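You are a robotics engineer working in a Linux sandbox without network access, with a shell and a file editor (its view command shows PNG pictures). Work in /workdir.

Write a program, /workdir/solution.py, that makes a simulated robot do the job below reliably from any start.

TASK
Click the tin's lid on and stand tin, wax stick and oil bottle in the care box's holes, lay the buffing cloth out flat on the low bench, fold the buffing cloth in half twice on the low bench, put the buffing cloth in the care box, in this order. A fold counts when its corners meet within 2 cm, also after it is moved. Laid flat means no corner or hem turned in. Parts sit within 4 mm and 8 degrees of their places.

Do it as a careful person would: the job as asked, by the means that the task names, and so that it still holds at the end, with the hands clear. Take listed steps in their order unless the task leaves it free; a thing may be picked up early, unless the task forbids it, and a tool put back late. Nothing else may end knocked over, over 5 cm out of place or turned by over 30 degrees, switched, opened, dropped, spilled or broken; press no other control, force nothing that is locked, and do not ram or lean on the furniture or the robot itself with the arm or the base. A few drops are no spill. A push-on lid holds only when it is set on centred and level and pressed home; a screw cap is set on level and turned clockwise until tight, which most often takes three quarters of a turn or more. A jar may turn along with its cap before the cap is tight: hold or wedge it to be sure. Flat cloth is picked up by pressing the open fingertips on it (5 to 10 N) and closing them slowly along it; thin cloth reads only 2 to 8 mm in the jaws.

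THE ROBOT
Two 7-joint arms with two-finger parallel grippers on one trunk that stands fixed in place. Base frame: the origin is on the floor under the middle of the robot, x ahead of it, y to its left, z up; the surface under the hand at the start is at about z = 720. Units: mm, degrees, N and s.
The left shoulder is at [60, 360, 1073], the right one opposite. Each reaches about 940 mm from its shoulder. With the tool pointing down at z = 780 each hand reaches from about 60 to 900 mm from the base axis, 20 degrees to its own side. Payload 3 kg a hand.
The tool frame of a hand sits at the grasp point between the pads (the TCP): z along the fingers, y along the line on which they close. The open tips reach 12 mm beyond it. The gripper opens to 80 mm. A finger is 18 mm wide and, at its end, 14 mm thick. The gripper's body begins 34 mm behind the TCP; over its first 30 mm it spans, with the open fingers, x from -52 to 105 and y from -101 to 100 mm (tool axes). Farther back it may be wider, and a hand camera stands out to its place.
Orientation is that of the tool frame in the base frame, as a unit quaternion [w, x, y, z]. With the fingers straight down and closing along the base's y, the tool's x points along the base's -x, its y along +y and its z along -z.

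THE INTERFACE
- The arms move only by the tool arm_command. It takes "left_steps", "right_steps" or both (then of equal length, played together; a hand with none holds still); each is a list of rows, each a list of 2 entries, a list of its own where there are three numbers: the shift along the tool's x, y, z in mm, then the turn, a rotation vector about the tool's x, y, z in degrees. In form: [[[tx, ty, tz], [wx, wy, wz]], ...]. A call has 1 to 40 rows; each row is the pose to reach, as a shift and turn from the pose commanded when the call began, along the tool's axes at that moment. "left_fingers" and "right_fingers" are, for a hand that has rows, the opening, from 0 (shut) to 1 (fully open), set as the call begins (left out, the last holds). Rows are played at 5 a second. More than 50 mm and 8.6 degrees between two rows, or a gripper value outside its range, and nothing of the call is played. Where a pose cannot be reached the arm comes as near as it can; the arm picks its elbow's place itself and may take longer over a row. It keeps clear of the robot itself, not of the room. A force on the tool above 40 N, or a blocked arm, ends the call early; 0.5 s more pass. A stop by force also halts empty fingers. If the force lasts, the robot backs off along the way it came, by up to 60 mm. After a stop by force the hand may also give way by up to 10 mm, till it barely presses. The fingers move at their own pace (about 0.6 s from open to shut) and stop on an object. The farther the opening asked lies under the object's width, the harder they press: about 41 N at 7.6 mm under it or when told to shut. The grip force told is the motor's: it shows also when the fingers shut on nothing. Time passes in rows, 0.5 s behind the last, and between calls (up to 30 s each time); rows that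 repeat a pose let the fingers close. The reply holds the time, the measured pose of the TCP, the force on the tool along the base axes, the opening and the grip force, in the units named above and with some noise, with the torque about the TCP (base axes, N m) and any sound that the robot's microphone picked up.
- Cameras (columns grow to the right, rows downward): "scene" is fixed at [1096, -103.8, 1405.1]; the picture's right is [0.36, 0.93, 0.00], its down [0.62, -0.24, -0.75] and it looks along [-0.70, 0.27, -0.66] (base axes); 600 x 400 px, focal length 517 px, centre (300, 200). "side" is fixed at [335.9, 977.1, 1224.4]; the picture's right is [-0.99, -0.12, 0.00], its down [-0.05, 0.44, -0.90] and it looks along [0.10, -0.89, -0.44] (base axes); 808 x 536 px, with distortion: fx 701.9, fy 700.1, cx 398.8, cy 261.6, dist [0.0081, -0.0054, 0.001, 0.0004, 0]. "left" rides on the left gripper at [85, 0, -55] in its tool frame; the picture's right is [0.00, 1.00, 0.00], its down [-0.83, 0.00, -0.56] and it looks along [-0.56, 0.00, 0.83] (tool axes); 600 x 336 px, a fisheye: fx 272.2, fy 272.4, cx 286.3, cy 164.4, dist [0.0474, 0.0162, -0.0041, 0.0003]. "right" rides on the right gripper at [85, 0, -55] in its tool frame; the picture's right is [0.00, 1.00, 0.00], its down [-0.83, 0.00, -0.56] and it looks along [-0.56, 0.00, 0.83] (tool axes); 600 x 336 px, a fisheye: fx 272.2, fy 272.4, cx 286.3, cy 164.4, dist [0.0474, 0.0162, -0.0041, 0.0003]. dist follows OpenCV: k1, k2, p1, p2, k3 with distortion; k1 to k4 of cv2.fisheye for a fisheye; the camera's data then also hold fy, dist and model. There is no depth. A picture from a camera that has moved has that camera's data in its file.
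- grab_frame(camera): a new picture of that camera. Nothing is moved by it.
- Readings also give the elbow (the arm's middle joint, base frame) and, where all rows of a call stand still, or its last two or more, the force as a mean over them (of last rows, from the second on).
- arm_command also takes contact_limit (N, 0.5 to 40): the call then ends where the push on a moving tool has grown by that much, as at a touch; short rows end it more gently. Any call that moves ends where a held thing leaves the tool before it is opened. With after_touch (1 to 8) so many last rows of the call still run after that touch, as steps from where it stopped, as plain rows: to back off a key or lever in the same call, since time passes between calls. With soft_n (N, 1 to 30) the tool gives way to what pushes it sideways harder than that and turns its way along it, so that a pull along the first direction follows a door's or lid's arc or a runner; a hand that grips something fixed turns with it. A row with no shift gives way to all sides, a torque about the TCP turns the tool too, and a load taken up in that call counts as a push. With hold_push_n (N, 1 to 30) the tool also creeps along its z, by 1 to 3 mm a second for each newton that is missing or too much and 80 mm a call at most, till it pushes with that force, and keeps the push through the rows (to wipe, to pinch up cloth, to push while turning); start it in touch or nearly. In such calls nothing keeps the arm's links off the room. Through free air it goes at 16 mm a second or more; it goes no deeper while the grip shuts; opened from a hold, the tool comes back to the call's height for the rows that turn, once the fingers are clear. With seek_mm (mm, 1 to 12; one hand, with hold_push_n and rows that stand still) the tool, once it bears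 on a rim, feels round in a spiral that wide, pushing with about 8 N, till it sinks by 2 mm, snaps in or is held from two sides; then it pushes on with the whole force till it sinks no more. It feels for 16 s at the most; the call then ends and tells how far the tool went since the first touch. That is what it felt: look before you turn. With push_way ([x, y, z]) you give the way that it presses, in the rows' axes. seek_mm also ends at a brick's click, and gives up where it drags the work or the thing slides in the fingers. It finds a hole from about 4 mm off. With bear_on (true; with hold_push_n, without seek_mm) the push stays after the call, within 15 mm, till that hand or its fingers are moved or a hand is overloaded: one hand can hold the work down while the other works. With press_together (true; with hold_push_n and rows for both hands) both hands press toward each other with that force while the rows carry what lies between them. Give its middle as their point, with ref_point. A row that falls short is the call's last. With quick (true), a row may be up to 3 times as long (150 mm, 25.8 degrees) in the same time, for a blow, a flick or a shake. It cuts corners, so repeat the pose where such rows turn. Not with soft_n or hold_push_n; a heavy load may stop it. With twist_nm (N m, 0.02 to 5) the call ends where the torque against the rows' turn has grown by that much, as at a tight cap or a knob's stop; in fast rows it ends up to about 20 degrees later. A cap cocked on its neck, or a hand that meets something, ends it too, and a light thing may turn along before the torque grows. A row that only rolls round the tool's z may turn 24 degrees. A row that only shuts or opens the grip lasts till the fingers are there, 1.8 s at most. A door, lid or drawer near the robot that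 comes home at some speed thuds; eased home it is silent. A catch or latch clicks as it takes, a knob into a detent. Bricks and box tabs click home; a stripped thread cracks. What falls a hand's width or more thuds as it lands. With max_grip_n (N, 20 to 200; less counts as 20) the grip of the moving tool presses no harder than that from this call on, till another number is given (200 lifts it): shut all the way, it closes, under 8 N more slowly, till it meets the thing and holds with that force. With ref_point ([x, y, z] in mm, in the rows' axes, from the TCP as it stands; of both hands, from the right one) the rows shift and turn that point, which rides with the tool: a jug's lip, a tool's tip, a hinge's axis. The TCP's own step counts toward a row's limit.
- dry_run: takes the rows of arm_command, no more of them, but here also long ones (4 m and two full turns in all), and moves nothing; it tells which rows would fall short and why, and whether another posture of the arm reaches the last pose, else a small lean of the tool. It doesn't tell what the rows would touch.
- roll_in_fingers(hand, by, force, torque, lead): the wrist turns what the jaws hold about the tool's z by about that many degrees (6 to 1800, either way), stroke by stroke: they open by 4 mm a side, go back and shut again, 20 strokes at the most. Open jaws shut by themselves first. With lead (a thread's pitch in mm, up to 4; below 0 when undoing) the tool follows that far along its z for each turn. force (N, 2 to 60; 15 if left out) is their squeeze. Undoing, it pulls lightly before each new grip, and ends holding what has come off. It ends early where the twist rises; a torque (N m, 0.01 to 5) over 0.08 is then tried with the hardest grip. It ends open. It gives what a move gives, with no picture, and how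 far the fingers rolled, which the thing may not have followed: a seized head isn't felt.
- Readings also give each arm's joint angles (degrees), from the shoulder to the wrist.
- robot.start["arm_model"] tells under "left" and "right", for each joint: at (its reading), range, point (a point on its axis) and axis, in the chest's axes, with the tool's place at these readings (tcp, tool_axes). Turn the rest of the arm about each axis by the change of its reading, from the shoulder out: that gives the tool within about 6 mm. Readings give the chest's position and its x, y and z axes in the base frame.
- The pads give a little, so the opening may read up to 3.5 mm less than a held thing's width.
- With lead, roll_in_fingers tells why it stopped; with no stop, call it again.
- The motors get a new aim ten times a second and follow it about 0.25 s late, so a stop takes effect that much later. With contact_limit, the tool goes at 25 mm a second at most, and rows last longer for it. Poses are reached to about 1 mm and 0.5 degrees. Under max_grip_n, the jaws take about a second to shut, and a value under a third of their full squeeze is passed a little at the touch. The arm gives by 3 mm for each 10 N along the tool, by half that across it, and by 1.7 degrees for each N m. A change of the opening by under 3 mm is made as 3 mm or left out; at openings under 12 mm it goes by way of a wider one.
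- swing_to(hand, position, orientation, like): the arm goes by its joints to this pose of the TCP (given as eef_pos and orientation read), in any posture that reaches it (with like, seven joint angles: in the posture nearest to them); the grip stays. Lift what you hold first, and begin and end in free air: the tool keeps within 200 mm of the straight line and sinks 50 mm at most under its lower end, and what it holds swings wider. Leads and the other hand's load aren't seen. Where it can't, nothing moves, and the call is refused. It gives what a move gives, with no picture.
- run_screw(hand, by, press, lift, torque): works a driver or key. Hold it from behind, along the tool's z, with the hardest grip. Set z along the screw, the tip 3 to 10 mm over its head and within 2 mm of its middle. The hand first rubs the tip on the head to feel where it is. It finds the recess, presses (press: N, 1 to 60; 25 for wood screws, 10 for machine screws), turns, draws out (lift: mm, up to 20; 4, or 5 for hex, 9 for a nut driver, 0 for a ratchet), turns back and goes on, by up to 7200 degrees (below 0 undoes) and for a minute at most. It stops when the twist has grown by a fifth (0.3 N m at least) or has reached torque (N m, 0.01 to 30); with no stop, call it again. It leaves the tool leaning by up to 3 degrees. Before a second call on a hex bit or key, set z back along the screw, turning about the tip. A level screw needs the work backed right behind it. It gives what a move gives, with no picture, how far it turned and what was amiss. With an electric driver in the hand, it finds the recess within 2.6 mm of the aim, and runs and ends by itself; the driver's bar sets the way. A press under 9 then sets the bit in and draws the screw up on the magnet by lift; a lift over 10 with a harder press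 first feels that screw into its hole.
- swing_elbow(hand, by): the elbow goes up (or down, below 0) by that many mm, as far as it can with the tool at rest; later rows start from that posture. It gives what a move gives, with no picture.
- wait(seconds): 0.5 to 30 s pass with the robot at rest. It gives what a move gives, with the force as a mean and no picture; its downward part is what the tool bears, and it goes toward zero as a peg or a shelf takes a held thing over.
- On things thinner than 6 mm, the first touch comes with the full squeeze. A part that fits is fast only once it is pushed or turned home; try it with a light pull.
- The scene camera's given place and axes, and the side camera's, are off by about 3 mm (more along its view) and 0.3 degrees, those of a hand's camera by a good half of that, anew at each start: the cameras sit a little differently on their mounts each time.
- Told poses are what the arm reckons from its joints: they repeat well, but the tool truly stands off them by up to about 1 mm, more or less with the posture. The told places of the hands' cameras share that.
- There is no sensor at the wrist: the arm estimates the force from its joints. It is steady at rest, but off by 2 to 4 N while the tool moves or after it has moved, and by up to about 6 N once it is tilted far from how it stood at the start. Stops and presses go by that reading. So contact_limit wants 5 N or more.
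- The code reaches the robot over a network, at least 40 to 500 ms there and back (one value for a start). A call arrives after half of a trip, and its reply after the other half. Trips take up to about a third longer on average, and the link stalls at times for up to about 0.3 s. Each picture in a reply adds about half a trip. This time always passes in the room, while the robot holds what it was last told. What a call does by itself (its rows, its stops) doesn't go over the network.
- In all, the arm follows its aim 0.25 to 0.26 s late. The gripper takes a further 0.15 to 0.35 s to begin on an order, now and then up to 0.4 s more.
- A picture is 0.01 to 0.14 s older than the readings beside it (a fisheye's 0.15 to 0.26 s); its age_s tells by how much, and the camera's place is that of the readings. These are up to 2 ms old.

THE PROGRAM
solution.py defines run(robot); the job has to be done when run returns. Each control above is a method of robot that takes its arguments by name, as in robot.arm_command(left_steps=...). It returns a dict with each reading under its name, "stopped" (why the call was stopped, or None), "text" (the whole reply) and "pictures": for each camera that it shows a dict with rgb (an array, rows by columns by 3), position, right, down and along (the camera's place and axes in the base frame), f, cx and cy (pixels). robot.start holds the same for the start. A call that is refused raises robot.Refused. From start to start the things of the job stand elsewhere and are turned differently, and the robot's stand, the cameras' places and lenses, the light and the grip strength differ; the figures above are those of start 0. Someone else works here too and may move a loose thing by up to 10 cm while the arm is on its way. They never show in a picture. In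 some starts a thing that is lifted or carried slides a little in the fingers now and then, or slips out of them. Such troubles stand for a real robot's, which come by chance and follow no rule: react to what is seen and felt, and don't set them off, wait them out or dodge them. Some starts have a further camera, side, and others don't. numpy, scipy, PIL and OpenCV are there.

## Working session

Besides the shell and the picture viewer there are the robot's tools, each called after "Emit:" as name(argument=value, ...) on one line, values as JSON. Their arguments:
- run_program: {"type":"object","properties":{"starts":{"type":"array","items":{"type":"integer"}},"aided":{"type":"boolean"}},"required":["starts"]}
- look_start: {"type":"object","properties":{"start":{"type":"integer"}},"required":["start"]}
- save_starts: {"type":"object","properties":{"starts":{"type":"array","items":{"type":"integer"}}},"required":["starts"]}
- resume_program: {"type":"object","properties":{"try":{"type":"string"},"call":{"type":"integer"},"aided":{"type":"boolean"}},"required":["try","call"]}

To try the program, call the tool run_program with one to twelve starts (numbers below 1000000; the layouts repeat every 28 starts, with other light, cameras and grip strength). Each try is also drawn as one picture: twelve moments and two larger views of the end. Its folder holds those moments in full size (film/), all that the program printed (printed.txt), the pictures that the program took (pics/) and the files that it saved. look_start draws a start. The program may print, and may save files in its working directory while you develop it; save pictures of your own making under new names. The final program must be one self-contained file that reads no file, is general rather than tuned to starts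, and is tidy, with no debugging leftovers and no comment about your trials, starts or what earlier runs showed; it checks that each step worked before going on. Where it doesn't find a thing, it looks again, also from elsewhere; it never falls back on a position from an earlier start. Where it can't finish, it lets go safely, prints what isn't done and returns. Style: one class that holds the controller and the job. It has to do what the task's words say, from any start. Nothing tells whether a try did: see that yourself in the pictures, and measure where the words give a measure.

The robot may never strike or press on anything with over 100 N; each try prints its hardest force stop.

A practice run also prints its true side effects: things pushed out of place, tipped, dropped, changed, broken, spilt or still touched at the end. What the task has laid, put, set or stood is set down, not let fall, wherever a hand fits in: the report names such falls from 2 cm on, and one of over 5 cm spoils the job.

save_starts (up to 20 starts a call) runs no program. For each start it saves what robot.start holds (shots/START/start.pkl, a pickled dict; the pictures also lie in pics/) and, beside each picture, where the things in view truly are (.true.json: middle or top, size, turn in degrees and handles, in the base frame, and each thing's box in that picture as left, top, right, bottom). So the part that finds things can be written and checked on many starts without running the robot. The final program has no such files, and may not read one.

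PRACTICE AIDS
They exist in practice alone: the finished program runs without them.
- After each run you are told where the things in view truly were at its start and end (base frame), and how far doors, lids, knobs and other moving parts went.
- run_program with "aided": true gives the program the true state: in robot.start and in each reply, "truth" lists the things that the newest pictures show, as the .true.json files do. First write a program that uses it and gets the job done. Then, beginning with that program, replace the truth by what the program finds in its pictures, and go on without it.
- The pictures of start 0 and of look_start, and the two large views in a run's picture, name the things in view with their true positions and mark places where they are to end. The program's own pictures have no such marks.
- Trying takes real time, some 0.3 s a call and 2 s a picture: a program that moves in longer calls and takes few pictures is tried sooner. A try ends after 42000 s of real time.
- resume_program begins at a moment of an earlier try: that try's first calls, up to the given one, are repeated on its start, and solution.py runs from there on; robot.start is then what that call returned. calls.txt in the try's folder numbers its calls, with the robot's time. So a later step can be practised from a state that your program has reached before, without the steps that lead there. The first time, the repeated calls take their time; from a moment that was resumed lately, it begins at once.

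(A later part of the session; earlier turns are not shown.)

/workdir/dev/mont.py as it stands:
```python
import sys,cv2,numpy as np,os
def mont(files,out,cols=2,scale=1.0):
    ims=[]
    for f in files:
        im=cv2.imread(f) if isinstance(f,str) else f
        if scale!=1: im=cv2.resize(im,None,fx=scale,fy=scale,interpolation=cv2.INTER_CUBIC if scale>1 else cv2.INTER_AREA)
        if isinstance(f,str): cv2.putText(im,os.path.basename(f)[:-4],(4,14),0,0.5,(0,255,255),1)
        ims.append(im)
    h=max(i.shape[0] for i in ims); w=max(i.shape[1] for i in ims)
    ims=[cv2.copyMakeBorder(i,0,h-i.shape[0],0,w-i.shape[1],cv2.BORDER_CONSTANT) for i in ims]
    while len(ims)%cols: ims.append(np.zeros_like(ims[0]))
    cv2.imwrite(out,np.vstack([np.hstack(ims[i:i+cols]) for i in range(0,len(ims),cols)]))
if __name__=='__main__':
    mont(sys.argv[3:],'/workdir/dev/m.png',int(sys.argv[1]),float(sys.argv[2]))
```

```bash
cd /workdir && cat src/d_see.py src/b_colours.py | cut -c1-170
```

```text
def tint(rgb):
    """log(red / green) and log(blue / green) of each pixel."""
    logs = np.log(cv2.GaussianBlur(rgb.astype(np.float32), (0, 0), 0.6) + 6)
    return logs[..., [0, 2]] - logs[..., 1:2]


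def bench_tint(picture):
    """The tint of the bench's wood in this camera: the commonest warm one among the light pixels on the bench."""
    pixels = project(picture, grid((350, -300), (900, 700), BENCH, 8))
    tints, light = sample(tint(picture['rgb']), pixels), sample(picture['rgb'], pixels).mean(2)
    seen = (light > 0) & (pixels[..., 1] < 220)
    tints = tints[seen & (light >= np.median(light[seen]))]
    warm = tints[tints[:, 0] - tints[:, 1] >= np.median(tints[:, 0] - tints[:, 1])]
    return np.median(warm, 0)


def prepare(picture, white, pose, opening, load=None):
    """The picture with its tints, and with a mask of the pixels that the hand and its load do not cover."""
    clear = np.zeros(picture['rgb'].shape[:2], np.float32)
    clear[2:-25, 2:-2] = 1
    covers = [[(x, side * (opening / 2 + y), z) for x in (-10, 10)
               for y, z in ((0, 12), (13, 12), (0, -8), (28, -22), (28, -34), (12, -34))] for side in (-1, 1)]
    for points in covers + ([outside(load.name, load)] if load else []):
        hull = cv2.convexHull(project(picture, np.array(points) @ pose[1].T + pose[0]).round().astype(np.int32))
        cv2.fillConvexPoly(clear, hull, 0)
        cv2.polylines(clear, [hull], True, 0, 13)
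    return dict(picture, clear=clear, tint=tint(picture['rgb']) - white)


def evidence(picture, colour):
    """From -1 (no) to 1 (yes) for each pixel: has it this colour? Greys are common, so they count for less."""
    if colour not in picture:
        u, v = picture['tint'][..., 0], picture['tint'][..., 1]
        if colour in ('grey', 'mirror'):
            doubt = np.clip(-0.5 * (u + 0.025), -0.012, 0.012) if colour == 'grey' else 0
            margin = np.minimum(0.24 - np.hypot(u + 0.07, v - 0.07), doubt)
        else:
            hue, tolerance, least = COLOURS[colour]
            saturation = np.hypot(u, v)
            off = np.abs(wrap(np.degrees(np.arctan2(v, u)) - hue))
            margin = np.minimum(saturation - least, np.radians(tolerance - off) * saturation)
        picture[colour] = (np.clip(margin / 0.04, -1, 1) * picture['clear']).astype(np.float32)
    return picture[colour]


@lru_cache(maxsize=None)
def surface(name, step):
    """Points on a thing, about its middle, with their normals (as long as their areas) and colours."""
    points, normals, colours = [], [], []
    r0, z0 = 0, 0
    for r1, z1, colour in PROFILES[name]:
        rings = int(np.ceil(np.hypot(r1 - r0, z1 - z0) / step))
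        for t in (np.arange(rings) + 0.5) / rings:
            r, z = r0 + t * (r1 - r0), z0 + t * (z1 - z0)
            count = 4 * int(np.ceil(r * 1.8 / step))
            for k in np.arange(count) + 0.5:
                if name == 'stick':
                    side, along = divmod(4 * k / count, 1)
                    out = heading(90 * side)
                    point, girth = r * (out + (2 * along - 1) * heading(90 * side + 90)), 8 * r
                else:
                    out = heading(360 * k / count)
                    point, girth = r * out, 2 * np.pi * r
                points.append(point + (z - height(name) / 2) * UP)
                normals.append(((z1 - z0) * out + (r0 - r1) * UP) * girth / count / rings)
                colours.append(colour)
        r0, z0 = r1, z1
    return np.array(points, np.float32), np.array(normals, np.float32), np.array(colours)


def height(name):
    return PROFILES[name][-1][1]


def radius(name):
    return PROFILES[name][0][0]


def outside(name, pose, step=4):
    return surface(name, step)[0] @ pose.axes.T + pose.middle


def tilt(pose):
    return np.degrees(np.arccos(np.clip(pose.axes[2, 2], -1, 1)))


def terrain(box, points):
    """Height of the bench, the board or the box under these points."""
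    x, y = np.moveaxis((points - box.middle) @ box.axes, -1, 0)[:2]
    z = np.where((abs(x) < 135) & (abs(y - 50) < 220), BOARD, BENCH)
    z = np.where((abs(x) < 120) & (abs(y) < 157.5), RIM, z)
    z = np.where((abs(x) < 112) & (abs(y + 37) < 112.5), FLOOR, z)
    z = np.where((abs(x) < 112) & (abs(y - 116) < 33.5), INSERT, z)
    for hole_x, hole_y, half in HOLES.values():
        z = np.where(np.hypot(x - hole_x, y - hole_y) < half + 5, FLOOR, z)
    return z


def squat(name):
    return height(name) < 2 * radius(name)


def matcher(name, pictures, step, others=None, box=None, above=0):
    """A function that rates many poses of a thing at once: their scores, and those of a perfect match.
    What other things cover, or what is not above a height, does not count. With a box given, a pose must rest."""
    points, normals, colours = surface(name, step)
    kinds, kind = np.unique(colours, return_inverse=True)
    stacks = []
    for picture in pictures:
        most = np.ones_like(picture['clear'])
        for other, pose in (others or {}).items():
            hull = cv2.convexHull(project(picture, outside(other, pose)).round().astype(np.int32))
            cv2.fillConvexPoly(most, hull, -0.2)
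            cv2.polylines(most, [hull], True, -0.2, 3)
        stacks.append(np.vstack([cv2.GaussianBlur(np.minimum(evidence(picture, k), most), (0, 0), 0.3 + 0.3 * step)
                                 for k in kinds]))

    def rate(middles, axes):
        axes = axes.astype(np.float32).transpose(0, 2, 1)
        where, facing = points @ axes + middles[:, None].astype(np.float32), normals @ axes
        facing *= where[..., 2:] > above
        score, best = 0, 0
        for picture, stack in zip(pictures, stacks):
            rows, columns = picture['clear'].shape
            sight = picture['position'].astype(np.float32) - where
            distance = np.linalg.norm(picture['position'] - middles, axis=1, keepdims=True)
            area = np.maximum(np.einsum('ijk,ijk->ij', facing, sight), 0) * picture['f'] ** 2 / distance ** 3
            pixels = np.clip(project(picture, where), 0, (columns - 1, rows - 1)).astype(np.float32)
            best += (area * sample(picture['clear'], pixels)).sum(1)
            pixels[..., 1] += rows * kind
            score += (area * sample(stack, pixels)).sum(1)
        if box:
            gaps = np.sort(where[:, ::3, 2] - terrain(box, where[:, ::3]), axis=1)
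            score -= 0.02 * best * (np.clip(gaps[:, 0] - 5, 0, 20) + np.clip(-gaps[:, gaps.shape[1] // 12] - 4, 0, 20))
        return score, best
    return rate


def climb(rate, middle, axes, spread, rounds=14, count=50):
    """The best pose nearby; spread gives the mm along and the degrees about x, y and z that are searched."""
    random = np.random.default_rng(0)
    mean, covariance = np.zeros(6), np.eye(6)
    for _ in range(rounds):
        tries = random.multivariate_normal(mean, covariance, count)
        steps = tries * spread
        turns = Rotation.from_rotvec(steps[:, 3:], degrees=True).as_matrix()
        good = tries[np.argsort(-rate(middle + steps[:, :3], turns @ axes)[0])[:count // 5]]
        covariance = 0.4 * covariance + 0.6 * (good - mean).T @ (good - mean) / len(good)
        mean = good.mean(0)
    mean = mean * spread
    middle, axes = middle + mean[:3], Rotation.from_rotvec(mean[3:], degrees=True).as_matrix() @ axes
    score, best = (value[0] for value in rate(middle[None], axes[None]))
    return SimpleNamespace(middle=middle, axes=axes, score=score, match=score / max(best, 100))


def search(name, pictures, box, others):
    """Finds a thing, standing, leaning or lying, in pictures taken from two places or more."""
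    plane = grid(box.middle - (230, 230, 0), box.middle + (400, 650, 0), BOARD + 15, 3)
    peaks = []
    for colour in TELLTALES[name]:
        for picture in pictures[:2]:
            heat = np.maximum(sample(evidence(picture, colour), project(picture, plane)), 0)
            heat = cv2.GaussianBlur(heat, (0, 0), 3)
            spots = np.argwhere((heat == cv2.dilate(heat, np.ones((13, 13)))) & (heat > 0.15))
            peaks += [plane[i, j] for i, j in sorted(spots, key=lambda s: -heat[s[0], s[1]])[:10]]
    random = np.random.default_rng(0)
    rough, rate = matcher(name, pictures, 8, others, box), matcher(name, pictures, 4, others, box)
    found = []
    for lean in (0, 30, 90, 180) if squat(name) else (0, 90):
        guesses = []
        for peak in peaks:
            axes = Rotation.from_euler('ZY', [(a, lean) for a in random.uniform(0, 360, 150)], degrees=True).as_matrix()
            middles = peak + random.normal(0, 0.12 * height(name) + 6, (150, 3))
            middles[:, 2] = terrain(box, middles) + (radius(name) if lean == 90 else height(name) / 2)
            score = rough(middles, axes)[0]
            guesses.append((score.max(), middles[score.argmax()], axes[score.argmax()]))
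        for _, middle, axes in sorted(guesses, key=lambda guess: -guess[0])[:3]:
            pose = climb(rate, middle, axes, (6, 6, 4, 12, 12, 20) if lean % 180 else (6, 6, 4, 0, 0, 20))
            if lean == 0 or (tilt(pose) > 15 if squat(name) else 50 < tilt(pose) < 130):
                found.append((pose.score * (1.15 if lean == 0 else 1), pose))
    return max(found, key=lambda entry: entry[0], default=(0, None))[1]


def shades(picture):
    """Two images: one is high on the wood round the holes and low in them, one is high on the tops of the walls."""
    return np.moveaxis(picture['rgb'].astype(np.float32) @ np.array([[1, 0], [0, 0], [-0.7, 1]], np.float32), -1, 0)


def spot_box(picture):
    """The box's rough pose, by the thin light lines that the tops of its walls make; None if it is not to be seen."""
    plane = grid((50, -700), (1050, 600), RIM, 2.5)
    pixels = project(picture, plane)
    view = np.log(sample(shades(picture)[1], pixels) + 10)
    lines = np.tanh(4 * cv2.morphologyEx(view, cv2.MORPH_TOPHAT, np.ones((7, 7)))) * sample(picture['clear'], pixels)
    lines -= cv2.GaussianBlur(lines, (0, 0), 6)
    patch = grid((-200, -200), (200, 200), 0, 2.5)
    best = 0.12, None
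    for yaw in range(-42, 43, 2):
        axes = turn(UP, yaw)
        x, y, _ = np.moveaxis(patch @ axes, -1, 0)
        walls = (abs(x) < 120) & (abs(y) < 157.5) & ((abs(x) > 112) | (abs(y) > 149.5) | (abs(y - 78.7) < 4))
        likeness = cv2.matchTemplate(lines, walls.astype(np.float32) / walls.sum().item(), cv2.TM_CCORR)
        i, j = np.unravel_index(likeness.argmax(), likeness.shape)
        if likeness[i, j] > best[0]:
            best = likeness[i, j], SimpleNamespace(middle=at(plane[i, j] + 200, 0), axes=axes)
    log('    spot %.2f' % best[0])  #D
    return best[1]


def box_edges():
    """Points on the rims of the holes and on the edges of the walls' tops, with the ways to their light sides."""
    rims, walls = [], []
    for name, (x, y, half) in HOLES.items():
        for angle in np.arange(0, 360, 7.5) + 3.75:
            normal = heading(90 * round(angle / 90) if name == 'stick' else angle)
            rims.append(((x, y, INSERT) + half * heading(angle) / (heading(angle) @ normal), normal))
    for sign in (-1, 1):
        for edge in (-1, 1):
            walls += [((x, 116 + 37.3 * sign + 4 * edge, RIM), (0, -edge, 0)) for x in range(-105, 106, 7)]
            walls += [((116 * sign + 4 * edge, y, RIM), (-edge, 0, 0)) for y in (*range(88, 145, 3), *range(0, 70, 6))]
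    return [np.array(edges, float).swapaxes(0, 1) for edges in (rims, walls)]


def fit_box(pictures, box):
    """Fits the box in close pictures. If they are several, taken with the hand turned differently, they also tell how
    far the camera sits off its told place. Gives the box's pose, that error and the contrast at the walls."""
    edges = box_edges()

    def contrasts(v, images, width):
        error, totals = np.append(v[3:], (0, 0)), np.zeros((2, 2))
        for picture, pair in zip(pictures, images):
            for total, image, (points, normals) in zip(totals, pair, edges):
                sides = np.stack([points + width * normals, points - width * normals]) @ turn(UP, v[2]).T + at(v, 0)
                pixels = project(picture, sides - error[0] * picture['right'] - error[1] * picture['down'])
                (light, dark), seen = sample(image, pixels), sample(picture['clear'], pixels).min(0)
                total += seen @ np.tanh((light - dark) / 50), seen.sum()
        return totals[:, 0] / np.maximum(totals[:, 1], 60)

    v = np.array([*box.middle[:2], azimuth(box.axes[:, 0]), 0, 0][:5 if len(pictures) > 1 else 3])
    for width in (4, 2, 1.5):
        images = [[cv2.GaussianBlur(image, (0, 0), 0.6 * width) for image in shades(picture)] for picture in pictures]
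        simplex = v + np.vstack([0 * v, np.eye(len(v)) * width / 2])
        v = minimize(lambda w: -contrasts(w, images, width) @ (1, 0.3), v, method='Nelder-Mead',
                     options={'initial_simplex': simplex, 'xatol': 0.03}).x
    return SimpleNamespace(middle=at(v, 0), axes=turn(UP, v[2])), v[3:], contrasts(v, images, 4)[1]

# Hue, its tolerance and the least saturation, all measured from the colour of the bench.
COLOURS = {'polish': (-76, 11, 0.3), 'wax': (-58, 11, 0.23), 'glass': (-44, 13, 0.18), 'green': (190, 38, 0.15),
           'cap': (124, 30, 0.13), 'cloth': (143, 16, 0.33)}
```

```bash
cd /workdir && for s in 146 151; do echo == $s; awk '/== halved/{f=1} f' runs/015_start$s/log.txt | cut -c1-175 | grep -v "corner \[" | head -75; done
```

```text
== 146
  == halved [166. 358. 170. 361.] stray 14 area 0.501 TRUE open 0.50 top 734 sides [5, 353, 11, 356] diag [355, 354] z [3, 1, 1, 8]
  #207 r t=415.6 rt=1891 n=12  at [526. 195. 829.] err [-0.2  1.1  1. ] 0.3 F [3. 1. 1.] op 59.5 J [52, 44, -3, 94, 27, 31, -62]  
  #207 l t=415.6 rt=1891 n=12  at [524. 322. 828.] err [-1.  -0.2 -0.1] 0.2 F [ 1.  1. -0.] op 60.1 J [-17, 15, 19, 144, -13, 23, -75]  
  #208 picture right look_at_hems 
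     cloth [[345, 341, 723], [347, 337, 721], [700, 336, 721], [701, 345, 728]] top 734.0 open 0.5
  #209 picture left look_at_hems 
     cloth [[345, 341, 723], [347, 337, 721], [700, 336, 721], [701, 345, 728]] top 734.0 open 0.5
  #210 r t=418.5 rt=1905 n=4  at [526. 183. 740.] err [0.5 0.7 0.9] 0.3 F [1. 1. 1.] op 39.5 J [48, 54, 1, 92, 28, 24, -66]  
  #210 l t=418.5 rt=1905 n=4  at [527. 317. 739.] err [-0.4 -0.1 -0.1] 0.2 F [-1. -1. -1.] op 40.0 J [-8, 30, 10, 139, -24, 12, -66]  
  #211 r t=420.6 rt=1927 n=6 hold_p at [526. 186. 736.] err [ 1.   3.7 -2.9] 0.3 F [-1. -1.  8.] op 39.8 J [48, 54, 1, 91, 28, 24, -66]  
  #211 l t=420.6 rt=1927 n=6 hold_p at [526. 317. 734.] err [-0.5 -0.2 -4.7] 0.4 F [-2. -0. 14.] op 40.0 J [-8, 31, 9, 138, -24, 12, -66]  
  #212 r t=426.7 rt=1990 n=2 hold_p at [526. 187. 736.] err [-0.1  1.  -0.2] 0.4 F [0. 0. 8.] op 3.9 J [48, 54, 2, 91, 28, 23, -66]  
  #212 l t=426.7 rt=1990 n=2 hold_p at [527. 317. 734.] err [ 0.3 -0.2  0.1] 0.3 F [-1. -2.  9.] op 3.6 J [-8, 31, 9, 138, -24, 12, -66]  
  #213 r t=428.0 rt=2000 n=2  at [526. 185. 748.] err [-0.5 -1.8 -5.4] 0.1 F [-0.  0. -1.] op 3.9 J [48, 52, 1, 92, 27, 24, -66]  
  #213 l t=428.0 rt=2000 n=2  at [527. 318. 749.] err [ 0.1  0.6 -3.2] 0.3 F [ 0. -1.  0.] op 3.6 J [-10, 29, 11, 139, -23, 14, -67]  
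  #214 picture right take_hems 
     cloth [[363, 345, 723], [365, 341, 721], [686, 338, 721], [685, 344, 728]] top 753.0 open 0.45
  #215 picture left take_hems 
     cloth [[363, 345, 723], [365, 341, 721], [686, 338, 721], [685, 344, 728]] top 753.0 open 0.45
  #216 r t=432.8 rt=2045 n=13  at [690. 182. 915.] err [-0.2  0.8  0.4] 0.1 F [2. 2. 0.] op 3.9 J [49, 55, -14, 63, 15, 45, -56]  
  #216 l t=432.8 rt=2045 n=13  at [690. 310. 915.] err [-0.3 -1.5 -0.3] 0.3 F [ 0. -1. -0.] op 3.6 J [-15, 26, 22, 108, -13, 48, -77]  
    peek 217 hanging [[669, 340, 743], [678, 336, 739], [683, 332, 738], [718, 340, 748]]
  #218 r t=437.3 rt=2090 n=14  at [490. 182. 745.] err [0.3 0.9 0.4] 0.1 F [2. 1. 2.] op 3.9 J [50, 50, 3, 99, 29, 20, -65]  
  #218 l t=437.3 rt=2090 n=14  at [489. 311. 745.] err [-0.7 -0.9  0.4] 0.3 F [-1. -1.  3.] op 3.6 J [-8, 26, 9, 146, -27, 9, -63]  
  #219 l t=439.1 rt=2107 n=4  at [462. 312. 745.] err [0.  0.3 0. ] 0.4 F [ 2. -0.  0.] op 29.6 J [-6, 25, 6, 150, -29, 6, -61]  
  #219 r t=439.1 rt=2107 n=4  at [462. 182. 745.] err [-0.3  0.3  0.4] 0.1 F [1. 0. 0.] op 29.9 J [51, 47, 4, 104, 29, 17, -65]  
  #220 l t=440.4 rt=2118 n=2  at [462. 312. 745.] err [ 0.   0.2 -0.2] 0.3 F [2. 0. 0.] op 29.6 J [-6, 25, 6, 150, -29, 6, -61]  
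  #220 r t=440.4 rt=2118 n=2  at [462. 182. 745.] err [-0.1  0.3  0.3] 0.1 F [0. 0. 0.] op 29.9 J [51, 48, 4, 104, 29, 17, -65]  
  #221 l t=442.1 rt=2128 n=4  at [461. 312. 814.] err [-0.9 -0.  -0.9] 0.3 F [ 1. -1. -1.] op 29.6 J [-18, 11, 22, 154, -16, 16, -71]  
  #221 r t=442.1 rt=2128 n=4  at [462. 182. 815.] err [-0.3  0.6  0.4] 0.1 F [-0.  2. -1.] op 29.9 J [53, 38, 0, 107, 29, 22, -62]  
  #222 r t=445.8 rt=2135 n=14  at [ 429. -150. 1020.] err [-1.   0.5  0.3] 0.5 F [2. 2. 1.] op 29.9 J [56, -20, -26, 146, -11, 52, -42]  
  #222 l t=445.8 rt=2135 n=14  at [462. 481. 890.] err [ 0.3 -0.3  0. ] 0.2 F [ 0. -1. -0.] op 29.6 J [-34, -2, 17, 153, 1, 29, -108]  
  #223 r t=448.0 rt=2139 n=1 swing at [ 530.  -94. 1000.] err [-0.  0.  0.] 0.2 F [ 0.  2. -1.] op 29.9 J [24, 4, 6, 125, 0, 51, -50]  
  #224 l t=450.7 rt=2143 n=9  at [ 518.  270. 1097.] err [-1.4 -1.   0.2] 0.4 F [ 3. -0. -1.] op 79.6 J [-26, -12, 47, 126, -24, 75, -62]  
  #225 picture left overlook 
     cloth [[616, 347, 721], [634, 339, 721], [640, 341, 722], [638, 343, 728]] top 745.0 open 0.26
  #226 l t=452.4 rt=2149 n=1 elbow at [ 518.  270. 1097.] err [-1.5 -1.   0.3] 0.4 F [ 4. -0. -2.] op 79.6 J [-26, -12, 47, 126, -24, 75, -62]  {'left hand out of reach, appro
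  #227 l t=454.3 rt=2153 n=5  at [ 610.  191. 1096.] err [ 0.3 -0.4 -0.9] 0.3 F [ 2. -1.  0.] op 79.6 J [-17, 19, 51, 98, -42, 93, -48]  
  #228 picture left overlook 
     cloth [[616, 347, 721], [634, 339, 721], [640, 341, 722], [638, 343, 728]] top 745.0 open 0.26
  #229 l t=456.4 rt=2161 n=1 elbow at [ 610.  192. 1096.] err [ 0.3  0.7 -0.8] 0.3 F [ 2. -1. -2.] op 79.6 J [-6, 15, 37, 99, -38, 90, -51]  {'left hand out of reach, approach
  #230 l t=458.7 rt=2169 n=7  at [552. 214. 926.] err [-0.6 -1.5 -0.4] 0.2 F [ 3.  0. -2.] op 79.6 J [-7, 17, 34, 122, -43, 69, -38]  
  #231 picture left overlook 
     cloth [[616, 347, 721], [634, 339, 721], [640, 341, 722], [638, 343, 728]] top 745.0 open 0.26
  #232 l t=460.5 rt=2176 n=1 elbow at [552. 214. 927.] err [-0.6 -1.5 -0.3] 0.2 F [ 3.  0. -2.] op 79.6 J [-7, 17, 34, 122, -43, 69, -38]  {'left hand out of reach, approached
  == quartered [182. 183. 176. 185.] stray 3 area 0.274 TRUE open 0.26 top 745 sides [20, 6, 7, 23] diag [25, 9] z [1, 1, 2, 8]
  #233 r t=463.4 rt=2185 n=10  at [490. 184. 829.] err [-0.5 -0.2  0.7] 0.1 F [-1.  2. -1.] op 60.1 J [34, 41, 17, 104, 5, 24, -51]  
  #233 l t=463.4 rt=2185 n=10  at [483. 326. 828.] err [0.4 0.6 0.2] 0.2 F [ 0. -1. -1.] op 59.5 J [-32, 12, 32, 151, -18, 20, -69]  
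  #234 picture right look_at_hems 
     cloth [[616, 347, 721], [634, 339, 721], [640, 341, 722], [638, 343, 728]] top 745.0 open 0.26
  #235 picture left look_at_hems 
     cloth [[616, 347, 721], [634, 339, 721], [640, 341, 722], [638, 343, 728]] top 745.0 open 0.26
  #236 r t=466.4 rt=2195 n=4  at [488. 177. 744.] err [-0.1  1.   0.9] 0.3 F [0. 2. 1.] op 43.9 J [35, 51, 16, 101, 4, 17, -52]  
  #236 l t=466.4 rt=2195 n=4  at [478. 315. 743.] err [ 0.2  0.4 -0.4] 0.1 F [-0. -1. -0.] op 43.7 J [-17, 27, 15, 146, -42, 10, -50]  
  #237 r t=468.5 rt=2210 n=6 hold_p at [488. 180. 737.] err [ 0.1  3.5 -6.2] 0.4 F [1. 1. 8.] op 43.7 J [36, 52, 16, 100, 3, 17, -52]  
  #237 l t=468.5 rt=2210 n=6 hold_p at [479. 315. 736.] err [ 0.8  0.8 -7.2] 0.5 F [-1. -1.  9.] op 43.2 J [-15, 29, 12, 145, -43, 9, -48]  
  #238 r t=470.8 rt=2233 n=2 hold_p at [488. 181. 737.] err [-0.6  1.5  0. ] 0.4 F [0. 3. 9.] op 4.4 J [35, 52, 16, 100, 3, 17, -52]  
  #238 l t=470.8 rt=2233 n=2 hold_p at [479. 314. 736.] err [-0.1 -0.9  0.1] 0.5 F [-1. -2.  8.] op 3.6 J [-15, 29, 13, 145, -43, 9, -49]  
  #239 r t=472.1 rt=2244 n=2  at [488. 180. 751.] err [ 0.3 -1.8 -3.8] 0.4 F [1. 2. 0.] op 4.2 J [35, 50, 17, 101, 3, 18, -52]  
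  #239 l t=472.1 rt=2244 n=2  at [478. 315. 750.] err [-0.5  1.1 -4. ] 0.3 F [ 0. -1.  0.] op 3.4 J [-18, 26, 16, 146, -40, 11, -51]  
  #240 picture right take_hems 
     cloth [[610, 349, 721], [629, 340, 721], [635, 340, 722], [622, 345, 728]] top 764.0 open 0.23
  #241 picture left take_hems 
     cloth [[610, 349, 721], [629, 340, 721], [635, 340, 722], [622, 345, 728]] top 764.0 open 0.23
  #242 r t=479.4 rt=2307 n=26  at [ 590. -238.  918.] err [-1.7  0.8  0.9] 0.5 F [ 1.  3. -1.] op 4.2 J [24, 8, -11, 141, 5, 13, -80]  
  #242 l t=479.4 rt=2307 n=26  at [ 594. -104.  917.] err [1.6 0.4 0.1] 0.4 F [ 0. -1. -0.] op 3.4 J [10, 45, 41, 86, -32, 60, -32]  
    peek 243 hanging [[584, -81, 754], [591, -90, 744], [600, -93, 745], [611, -84, 760]]
  #244 l t=481.5 rt=2322 n=1 elbow at [ 594. -104.  917.] err [1.5 0.2 0.3] 0.3 F [ 1. -2.  1.] op 3.4 J [21, 40, 25, 87, -19, 57, -38]  {'left hand out of reach, approached a
  #245 r t=487.0 rt=2370 n=16  at [ 442. -238.  768.] err [-0.3  0.6  0.7] 0.4 F [2. 1. 2.] op 4.2 J [-39, 30, 42, 154, -17, 4, -74]  
  #245 l t=487.0 rt=2370 n=16  at [ 441. -104.  769.] err [-1.1 -0.   1.8] 0.3 F [ 1. -0.  2.] op 3.4 J [28, 40, 22, 113, -26, 32, -22]  
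  #246 l t=488.7 rt=2387 n=4 hold_p at [ 442. -104.  767.] err [ 0.3 -0.3 -1.4] 0.2 F [ 1. -1.  5.] op 3.4 J [28, 40, 21, 113, -26, 31, -22]  
  #246 r t=488.7 rt=2387 n=4 hold_p at [ 442. -236.  764.] err [-0.5  1.9 -2.6] 0.4 F [2. 1. 2.] op 4.2 J [-38, 30, 41, 154, -17, 4, -74]  
  #247 l t=490.4 rt=2401 n=2  at [ 442. -104.  765.] err [ 0.   0.5 -2.6] 0.0 F [ 2.  0. -1.] op 43.4 J [28, 41, 21, 113, -27, 31, -22]  
  #247 r t=490.4 rt=2401 n=2  at [ 442. -236.  764.] err [ 0.   0.1 -0.1] 0.2 F [2. 0. 1.] op 44.2 J [-38, 30, 41, 154, -17, 4, -74]  
  #248 l t=492.2 rt=2412 n=4  at [ 441. -104.  835.] err [-0.3  0.   0.2] 0.0 F [ 1. -2. -0.] op 43.4 J [25, 32, 26, 116, -22, 37, -25]  
== 151
  == halved [166. 358. 168. 364.] stray 15 area 0.505 TRUE open 0.51 top 733 sides [5, 356, 6, 355] diag [354, 357] z [2, 1, 1, 5]
  #218 r t=393.4 rt=1880 n=10  at [522. 199. 828.] err [1.2 0.8 0.4] 0.3 F [-1. -0.  1.] op 59.8 J [32, 46, 19, 96, -2, 28, -44]  
  #218 l t=393.4 rt=1880 n=10  at [522. 325. 829.] err [0.3 0.2 1.2] 0.3 F [-2. -0.  1.] op 59.8 J [-18, 15, 20, 144, -13, 23, -77]  
  #219 picture right look_at_hems 
     cloth [[345, 345, 722], [343, 340, 721], [699, 338, 721], [700, 343, 725]] top 733.0 open 0.51
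  #220 picture left look_at_hems 
     cloth [[345, 345, 722], [343, 340, 721], [699, 338, 721], [700, 343, 725]] top 733.0 open 0.51
  #221 r t=395.6 rt=1889 n=4  at [521. 185. 739.] err [0.6 1.  0.2] 0.3 F [-0.  1.  2.] op 55.7 J [32, 55, 18, 94, -4, 20, -46]  
  #221 l t=395.6 rt=1889 n=4  at [523. 322. 740.] err [0.  1.  1.2] 0.4 F [-2. -0.  1.] op 55.9 J [-10, 30, 10, 139, -24, 12, -68]  
  #222 r t=397.6 rt=1905 n=6 hold_p at [522. 187. 736.] err [ 1.7  2.2 -2.9] 0.3 F [ 0. -1.  7.] op 55.9 J [32, 56, 18, 93, -4, 20, -46]  
  #222 l t=397.6 rt=1905 n=6 hold_p at [523. 321. 735.] err [-0.2  0.2 -4.2] 0.2 F [-2. -0.  7.] op 55.9 J [-9, 31, 9, 139, -24, 12, -68]  
  #223 r t=400.9 rt=1944 n=2 hold_p at [522. 188. 736.] err [0.1 1.5 0. ] 0.6 F [0. 0. 8.] op 3.9 J [33, 56, 18, 93, -4, 20, -45]  
  #223 l t=400.9 rt=1944 n=2 hold_p at [523. 321. 735.] err [ 0.3 -0.5  0. ] 0.3 F [-0. -1.  8.] op 4.8 J [-9, 31, 9, 139, -24, 12, -67]  
  #224 r t=402.0 rt=1952 n=2  at [521. 187. 749.] err [-0.5 -0.8 -4.8] 0.2 F [1. 2. 1.] op 3.9 J [32, 54, 18, 94, -4, 20, -45]  
  #224 l t=402.0 rt=1952 n=2  at [522. 321. 749.] err [-1.   0.4 -3.6] 0.2 F [-0. -2. -1.] op 4.8 J [-10, 28, 11, 140, -23, 13, -68]  
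  #225 picture right take_hems 
     cloth [[381, 352, 722], [367, 342, 721], [679, 343, 721], [679, 347, 725]] top 755.0 open 0.45
  #226 picture left take_hems 
     cloth [[381, 352, 722], [367, 342, 721], [679, 343, 721], [679, 347, 725]] top 755.0 open 0.45
  #227 r t=406.0 rt=1993 n=13  at [682. 182. 908.] err [ 0.2 -0.3  0.5] 0.3 F [ 1.  1. -0.] op 3.9 J [36, 54, 8, 66, -9, 43, -45]  
  #227 l t=406.0 rt=1993 n=13  at [683. 314. 907.] err [ 0.6 -0.   0. ] 0.2 F [-0. -1. -0.] op 4.8 J [-16, 26, 22, 110, -13, 46, -77]  
    peek 228 hanging [[695, 348, 750], [700, 329, 729], [710, 331, 733], [711, 333, 734]]
  #229 r t=409.9 rt=2043 n=14  at [490. 182. 747.] err [0.5 0.3 2.1] 0.3 F [-0. -0.  1.] op 3.9 J [33, 52, 18, 100, -3, 17, -44]  
  #229 l t=409.9 rt=2043 n=14  at [490. 314. 746.] err [ 0.  -0.3  0.5] 0.2 F [ 0. -1.  2.] op 4.8 J [-8, 26, 9, 145, -27, 9, -64]  
  #230 l t=411.8 rt=2063 n=6  at [452. 314. 746.] err [ 1.  -0.   0.5] 0.2 F [ 0.  2. -1.] op 29.9 J [-5, 24, 6, 152, -30, 5, -61]  
  #230 r t=411.8 rt=2063 n=6  at [451. 182. 746.] err [-0.3 -0.2 -1.5] 0.0 F [ 0.  0. -3.] op 29.9 J [35, 49, 18, 106, -3, 13, -41]  
  #231 l t=412.9 rt=2072 n=2  at [451. 314. 745.] err [0.2 0.3 0.3] 0.2 F [1. 1. 0.] op 29.9 J [-5, 24, 6, 152, -30, 5, -61]  
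  #231 r t=412.9 rt=2072 n=2  at [451. 182. 746.] err [-0.3 -0.2 -1.6] 0.0 F [ 1. -0. -3.] op 29.9 J [35, 49, 18, 106, -3, 13, -41]  
  #232 l t=414.4 rt=2081 n=4  at [450. 315. 814.] err [-0.5  0.6 -0.6] 0.2 F [-1.  1. -0.] op 29.9 J [-19, 10, 23, 156, -15, 15, -72]  
  #232 r t=414.4 rt=2081 n=4  at [451. 182. 816.] err [-0.7 -0.3 -1.4] 0.0 F [ 1.  0. -0.] op 29.9 J [33, 40, 21, 110, -2, 19, -40]  
  #233 r t=417.9 rt=2088 n=14  at [ 428. -149. 1019.] err [-2.2  0.4 -1.4] 0.2 F [ 1. -1. -1.] op 29.9 J [27, -18, 3, 146, 1, 52, -51]  
  #233 l t=417.9 rt=2088 n=14  at [450. 483. 890.] err [0.1 0.4 0.4] 0.2 F [-2.  0.  1.] op 29.9 J [-34, -4, 17, 155, 2, 29, -109]  
  #234 l t=420.4 rt=2093 n=9  at [ 472.  272. 1097.] err [ 1.7 -0.1  0.2] 0.4 F [-1.  1.  1.] op 80.0 J [-29, -24, 49, 134, -15, 74, -68]  
  #235 picture left overlook 
     cloth [[610, 347, 721], [644, 322, 721], [644, 330, 722], [645, 331, 727]] top 740.0 open 0.27
  #236 l t=422.5 rt=2100 n=1 elbow at [ 472.  272. 1097.] err [ 1.6 -0.1  0.3] 0.3 F [-1. -0. -0.] op 80.0 J [6, -16, 18, 133, -27, 78, -58]  {'left hand out of reach, approac
  #237 l t=424.3 rt=2103 n=5  at [ 559.  192. 1096.] err [-0.8 -0.3 -0.4] 0.3 F [-1.  1.  1.] op 80.0 J [8, 5, 22, 110, -31, 85, -52]  
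  #238 picture left overlook 
     cloth [[610, 347, 721], [644, 322, 721], [644, 330, 722], [645, 331, 727]] top 740.0 open 0.27
  #239 l t=426.6 rt=2108 n=6  at [548. 211. 926.] err [-0.6 -0.2 -0.4] 0.2 F [-1.  0.  2.] op 80.0 J [8, 15, 19, 123, -38, 66, -40]  
  #240 picture left overlook 
     cloth [[610, 347, 721], [644, 322, 721], [644, 330, 722], [645, 331, 727]] top 740.0 open 0.27
  == quartered [181. 193. 178. 187.] stray 13 area 0.291 TRUE open 0.27 top 740 sides [42, 8, 5, 39] diag [38, 11] z [1, 1, 2, 7]
  #241 r t=429.8 rt=2116 n=11  at [481. 184. 828.] err [ 2.  -0.1  0.2] 0.3 F [1. 0. 1.] op 59.8 J [39, 39, 14, 106, 8, 23, -49]  
  #241 l t=429.8 rt=2116 n=11  at [478. 326. 828.] err [-0.3  1.   0.3] 0.4 F [-2. -1.  0.] op 60.0 J [-15, 9, 18, 152, -9, 18, -79]  
  #242 picture right look_at_hems 
     cloth [[610, 347, 721], [644, 322, 721], [644, 330, 722], [645, 331, 727]] top 740.0 open 0.27
  #243 picture left look_at_hems 
     cloth [[610, 347, 721], [644, 322, 721], [644, 330, 722], [645, 331, 727]] top 740.0 open 0.27
  #244 r t=432.0 rt=2129 n=4  at [481. 181. 744.] err [0.8 0.1 0.9] 0.3 F [ 1. -0. -0.] op 43.9 J [39, 50, 13, 102, 9, 16, -52]  
  #244 l t=432.0 rt=2129 n=4  at [475. 319. 742.] err [-0.4  0.5 -0.5] 0.2 F [-1. -0.  1.] op 43.9 J [-4, 26, 5, 148, -22, 6, -67]  
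  #245 r t=433.9 rt=2145 n=6 hold_p at [481. 185. 736.] err [ 1.4  4.3 -6.5] 0.6 F [-1. -2.  8.] op 43.7 J [40, 51, 12, 101, 9, 16, -52]  
  #245 l t=433.9 rt=2145 n=6 hold_p at [476. 319. 736.] err [ 0.5  0.8 -6.9] 0.8 F [-4.  0.  9.] op 43.7 J [-3, 27, 4, 148, -23, 5, -66]  
  #246 r t=439.9 rt=2203 n=2 hold_p at [481. 186. 737.] err [0.1 0.9 0.3] 0.2 F [ 2. -1.  8.] op 6.2 J [40, 51, 12, 100, 9, 16, -52]  
  #246 l t=439.9 rt=2203 n=2 hold_p at [476. 319. 737.] err [ 1.  -0.4  0.6] 0.2 F [ 2. -1.  8.] op 8.5 J [-3, 27, 4, 148, -23, 5, -66]  
  #247 r t=441.5 rt=2216 n=2  at [480. 184. 749.] err [-1.1 -1.5 -5.6] 0.7 F [ 2. -0. -1.] op 4.8 J [39, 49, 13, 102, 9, 17, -52]  
  #247 l t=441.5 rt=2216 n=2  at [475. 320. 752.] err [-1.6  0.7 -2.9] 0.5 F [0. 0. 0.] op 8.5 J [-5, 24, 6, 149, -22, 8, -67]  
  #248 picture right take_hems 
     cloth [[585, 358, 721], [621, 338, 721], [620, 343, 722], [621, 343, 727]] top 765.0 open 0.24
  #249 picture left take_hems 
     cloth [[585, 358, 721], [621, 338, 721], [620, 343, 722], [621, 343, 727]] top 765.0 open 0.24
  #250 r t=448.3 rt=2281 n=27  at [ 543. -236.  918.] err [-0.5  0.5  0.8] 0.4 F [ 0. -0. -0.] op 4.8 J [30, 2, -15, 149, 1, 10, -77]  
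  #250 l t=448.3 rt=2281 n=27  at [ 543. -103.  918.] err [-0.1  0.3  1.3] 0.3 F [ 0. -2. -0.] op 8.5 J [16, 35, 32, 98, -22, 53, -33]  
    peek 251 hanging [[538, -61, 787], [536, -73, 757], [556, -81, 758], [558, -81, 758]]
  #252 l t=449.9 rt=2295 n=1 elbow at [ 543. -103.  918.] err [0.  0.4 1.5] 0.3 F [-1. -2.  0.] op 8.5 J [24, 32, 22, 99, -15, 52, -38]  {'left hand out of reach, approached a
  #253 r t=455.8 rt=2351 n=15  at [ 393. -237.  767.] err [-0.3  0.   0.2] 0.1 F [-1.  0.  1.] op 4.6 J [-40, 28, 40, 161, -29, -1, -64]  
  #253 l t=455.8 rt=2351 n=15  at [ 392. -104.  768.] err [-1.  -1.   0.5] 0.1 F [0. 0. 0.] op 8.3 J [24, 39, 28, 119, -36, 30, -11]  
  #254 l t=457.4 rt=2368 n=4 hold_p at [ 392. -104.  762.] err [-0.9 -0.6 -5.1] 0.1 F [-2. -0.  4.] op 8.3 J [25, 40, 27, 119, -36, 30, -11]  
  #254 r t=457.4 rt=2368 n=4 hold_p at [ 393. -236.  764.] err [ 0.   1.4 -3.1] 0.1 F [-1. -0.  2.] op 4.6 J [-38, 28, 39, 161, -29, -1, -64]  
  #255 l t=458.9 rt=2386 n=2  at [ 392. -104.  761.] err [ 0.  -0.1 -0.6] 0.2 F [-2.  1.  2.] op 44.2 J [25, 40, 27, 119, -36, 30, -11]  
  #255 r t=458.9 rt=2386 n=2  at [ 393. -236.  764.] err [-0.1  0.   0.1] 0.0 F [-1. -0.  0.] op 43.5 J [-38, 28, 39, 161, -29, -1, -64]  
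  #256 l t=460.4 rt=2398 n=4  at [ 392. -104.  830.] err [-0.2  0.5 -1.7] 0.0 F [-1.  1.  1.] op 44.4 J [20, 31, 34, 122, -30, 35, -15]  
  #256 r t=460.4 rt=2398 n=4  at [ 394. -236.  834.] err [ 0.3 -0.3 -0.4] 0.1 F [ 1. -0.  0.] op 43.5 J [-76, 24, 78, 165, -27, 12, -64]  
  #257 r t=462.8 rt=2403 n=8  at [ 430. -236. 1020.] err [-0.3  0.2  0.1] 0.2 F [ 0. -0. -2.] op 43.5 J [-113, 35, 132, 150, -29, 59, -38]  
  #257 l t=462.8 rt=2403 n=8  at [390.  64. 888.] err [-0.4  0.2 -1.6] 0.0 F [-1.  0.  1.] op 44.4 J [-5, 2, 46, 148, -3, 30, -46]  
```

```bash
cd /workdir && cat dev/show.py; ls runs/015_start146 | tr '\n' ' '; ls runs/015_start146/pics | tail -30 | tr '\n' ' '
```

```text
import sys,pickle,glob,os; sys.path.insert(0,'/workdir/dev')
import numpy as np,cv2
from base1 import ortho,project
from mont import mont
def th(d,name):
    for t in d['truth'] or []:
        if t['name']==name and 'centre' in t: return t
def top(f,res=1.6,z=722,half=290):
    d=pickle.load(open(f,'rb')); t=th(d,'buffing cloth'); c=np.array(t['centre'])
    x0,y0=c[0]-half,c[1]-half
    o=ortho(d['pic'],x0,x0+2*half,y0,y0+2*half,z,res)[:,:,::-1].copy()
    for k in t['own_corners']: cv2.circle(o,(int((k[1]-y0)/res),int((k[0]-x0)/res)),3,(0,0,255),-1)
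    cv2.putText(o,f.split('/')[-2][4:]+' '+os.path.basename(f)[1:-4]+' %.2f'%t['lies_open'],(3,14),0,0.5,(0,255,255),1)
    return o
def raw(f):
    d=pickle.load(open(f,'rb')); t=th(d,'buffing cloth'); o=d['pic']['rgb'][:,:,::-1].copy()
    if t:
      for k in project(d['pic'],np.array(t['own_corners'])): cv2.circle(o,tuple(int(v) for v in np.clip(k,-999,999)),2,(0,0,255),-1)
    cv2.putText(o,f.split('/')[-2][4:]+' '+os.path.basename(f)[1:-4],(3,14),0,0.5,(0,255,255),1)
    return o
if __name__=='__main__':
    mode,cols,sc=sys.argv[1],int(sys.argv[2]),float(sys.argv[3])
    mont([top(f,sc) if mode=='top' else raw(f) for f in sys.argv[4:]],'/workdir/dev/m.png',cols,1 if mode=='top' else sc)
calls.txt film film.png log.txt p003_overlook.pkl p005_find_box.pkl p007_find_box.pkl p009_find_box.pkl p014_survey.pkl p017_survey.pkl p020_survey.pkl p024_pick.pkl p036_survey.pkl p039_survey.pkl p042_survey.pkl p045_pick.pkl p052_close_tin.pkl p060_stow.pkl p068_stow.pkl p072_pick.pkl p078_stow.pkl p085_stow.pkl p088_pick.pkl p095_stow.pkl p102_stow.pkl p104_overlook.pkl p106_overlook.pkl p115_catch_lowest_corner.pkl p118_catch_lowest_corner.pkl p120_catch_lowest_corner.pkl p122_catch_lowest_corner.pkl p133_take_next_corner.pkl p135_look_at_hems.pkl p151_overlook.pkl p153_overlook.pkl p155_look_at_hems.pkl p156_look_at_hems.pkl p169_overlook.pkl p171_overlook.pkl p173_look_at_hems.pkl p174_look_at_hems.pkl p181_overlook.pkl p184_overlook.pkl p187_look_at_hems.pkl p188_look_at_hems.pkl p202_overlook.pkl p204_overlook.pkl p206_overlook.pkl p208_look_at_hems.pkl p209_look_at_hems.pkl p214_take_hems.pkl p215_take_hems.pkl p225_overlook.pkl p228_overlook.pkl p231_overlook.pkl p234_look_at_hems.pkl p235_look_at_hems.pkl p240_take_hems.pkl p241_take_hems.pkl p258_overlook.pkl p260_overlook.pkl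 p263_overlook.pkl p265_overlook.pkl p267_overlook.pkl pics printed.txt solution.py 253_left.json 253_left.png 256_scene.json 256_scene.png 264_left.json 264_left.png 267_left.json 267_left.png 271_left.json 271_left.png 274_right.json 274_right.png 275_left.json 275_left.png 280_right.json 280_right.png 281_left.json 281_left.png 283_scene.json 283_scene.png 299_left.json 299_left.png 301_left.json 301_left.png 304_left.json 304_left.png 306_left.json 306_left.png 308_left.json 308_left.png 
```

```bash
cd /workdir && python dev/show.py raw 2 1.4 runs/015_start146/p206_overlook.pkl runs/015_start146/p231_overlook.pkl runs/015_start146/p214_take_hems.pkl runs/015_start146/p215_take_hems.pkl runs/015_start151/p240_overlook.pkl runs/015_start146/p235_look_at_hems.pkl
```

```text
(no output)
```

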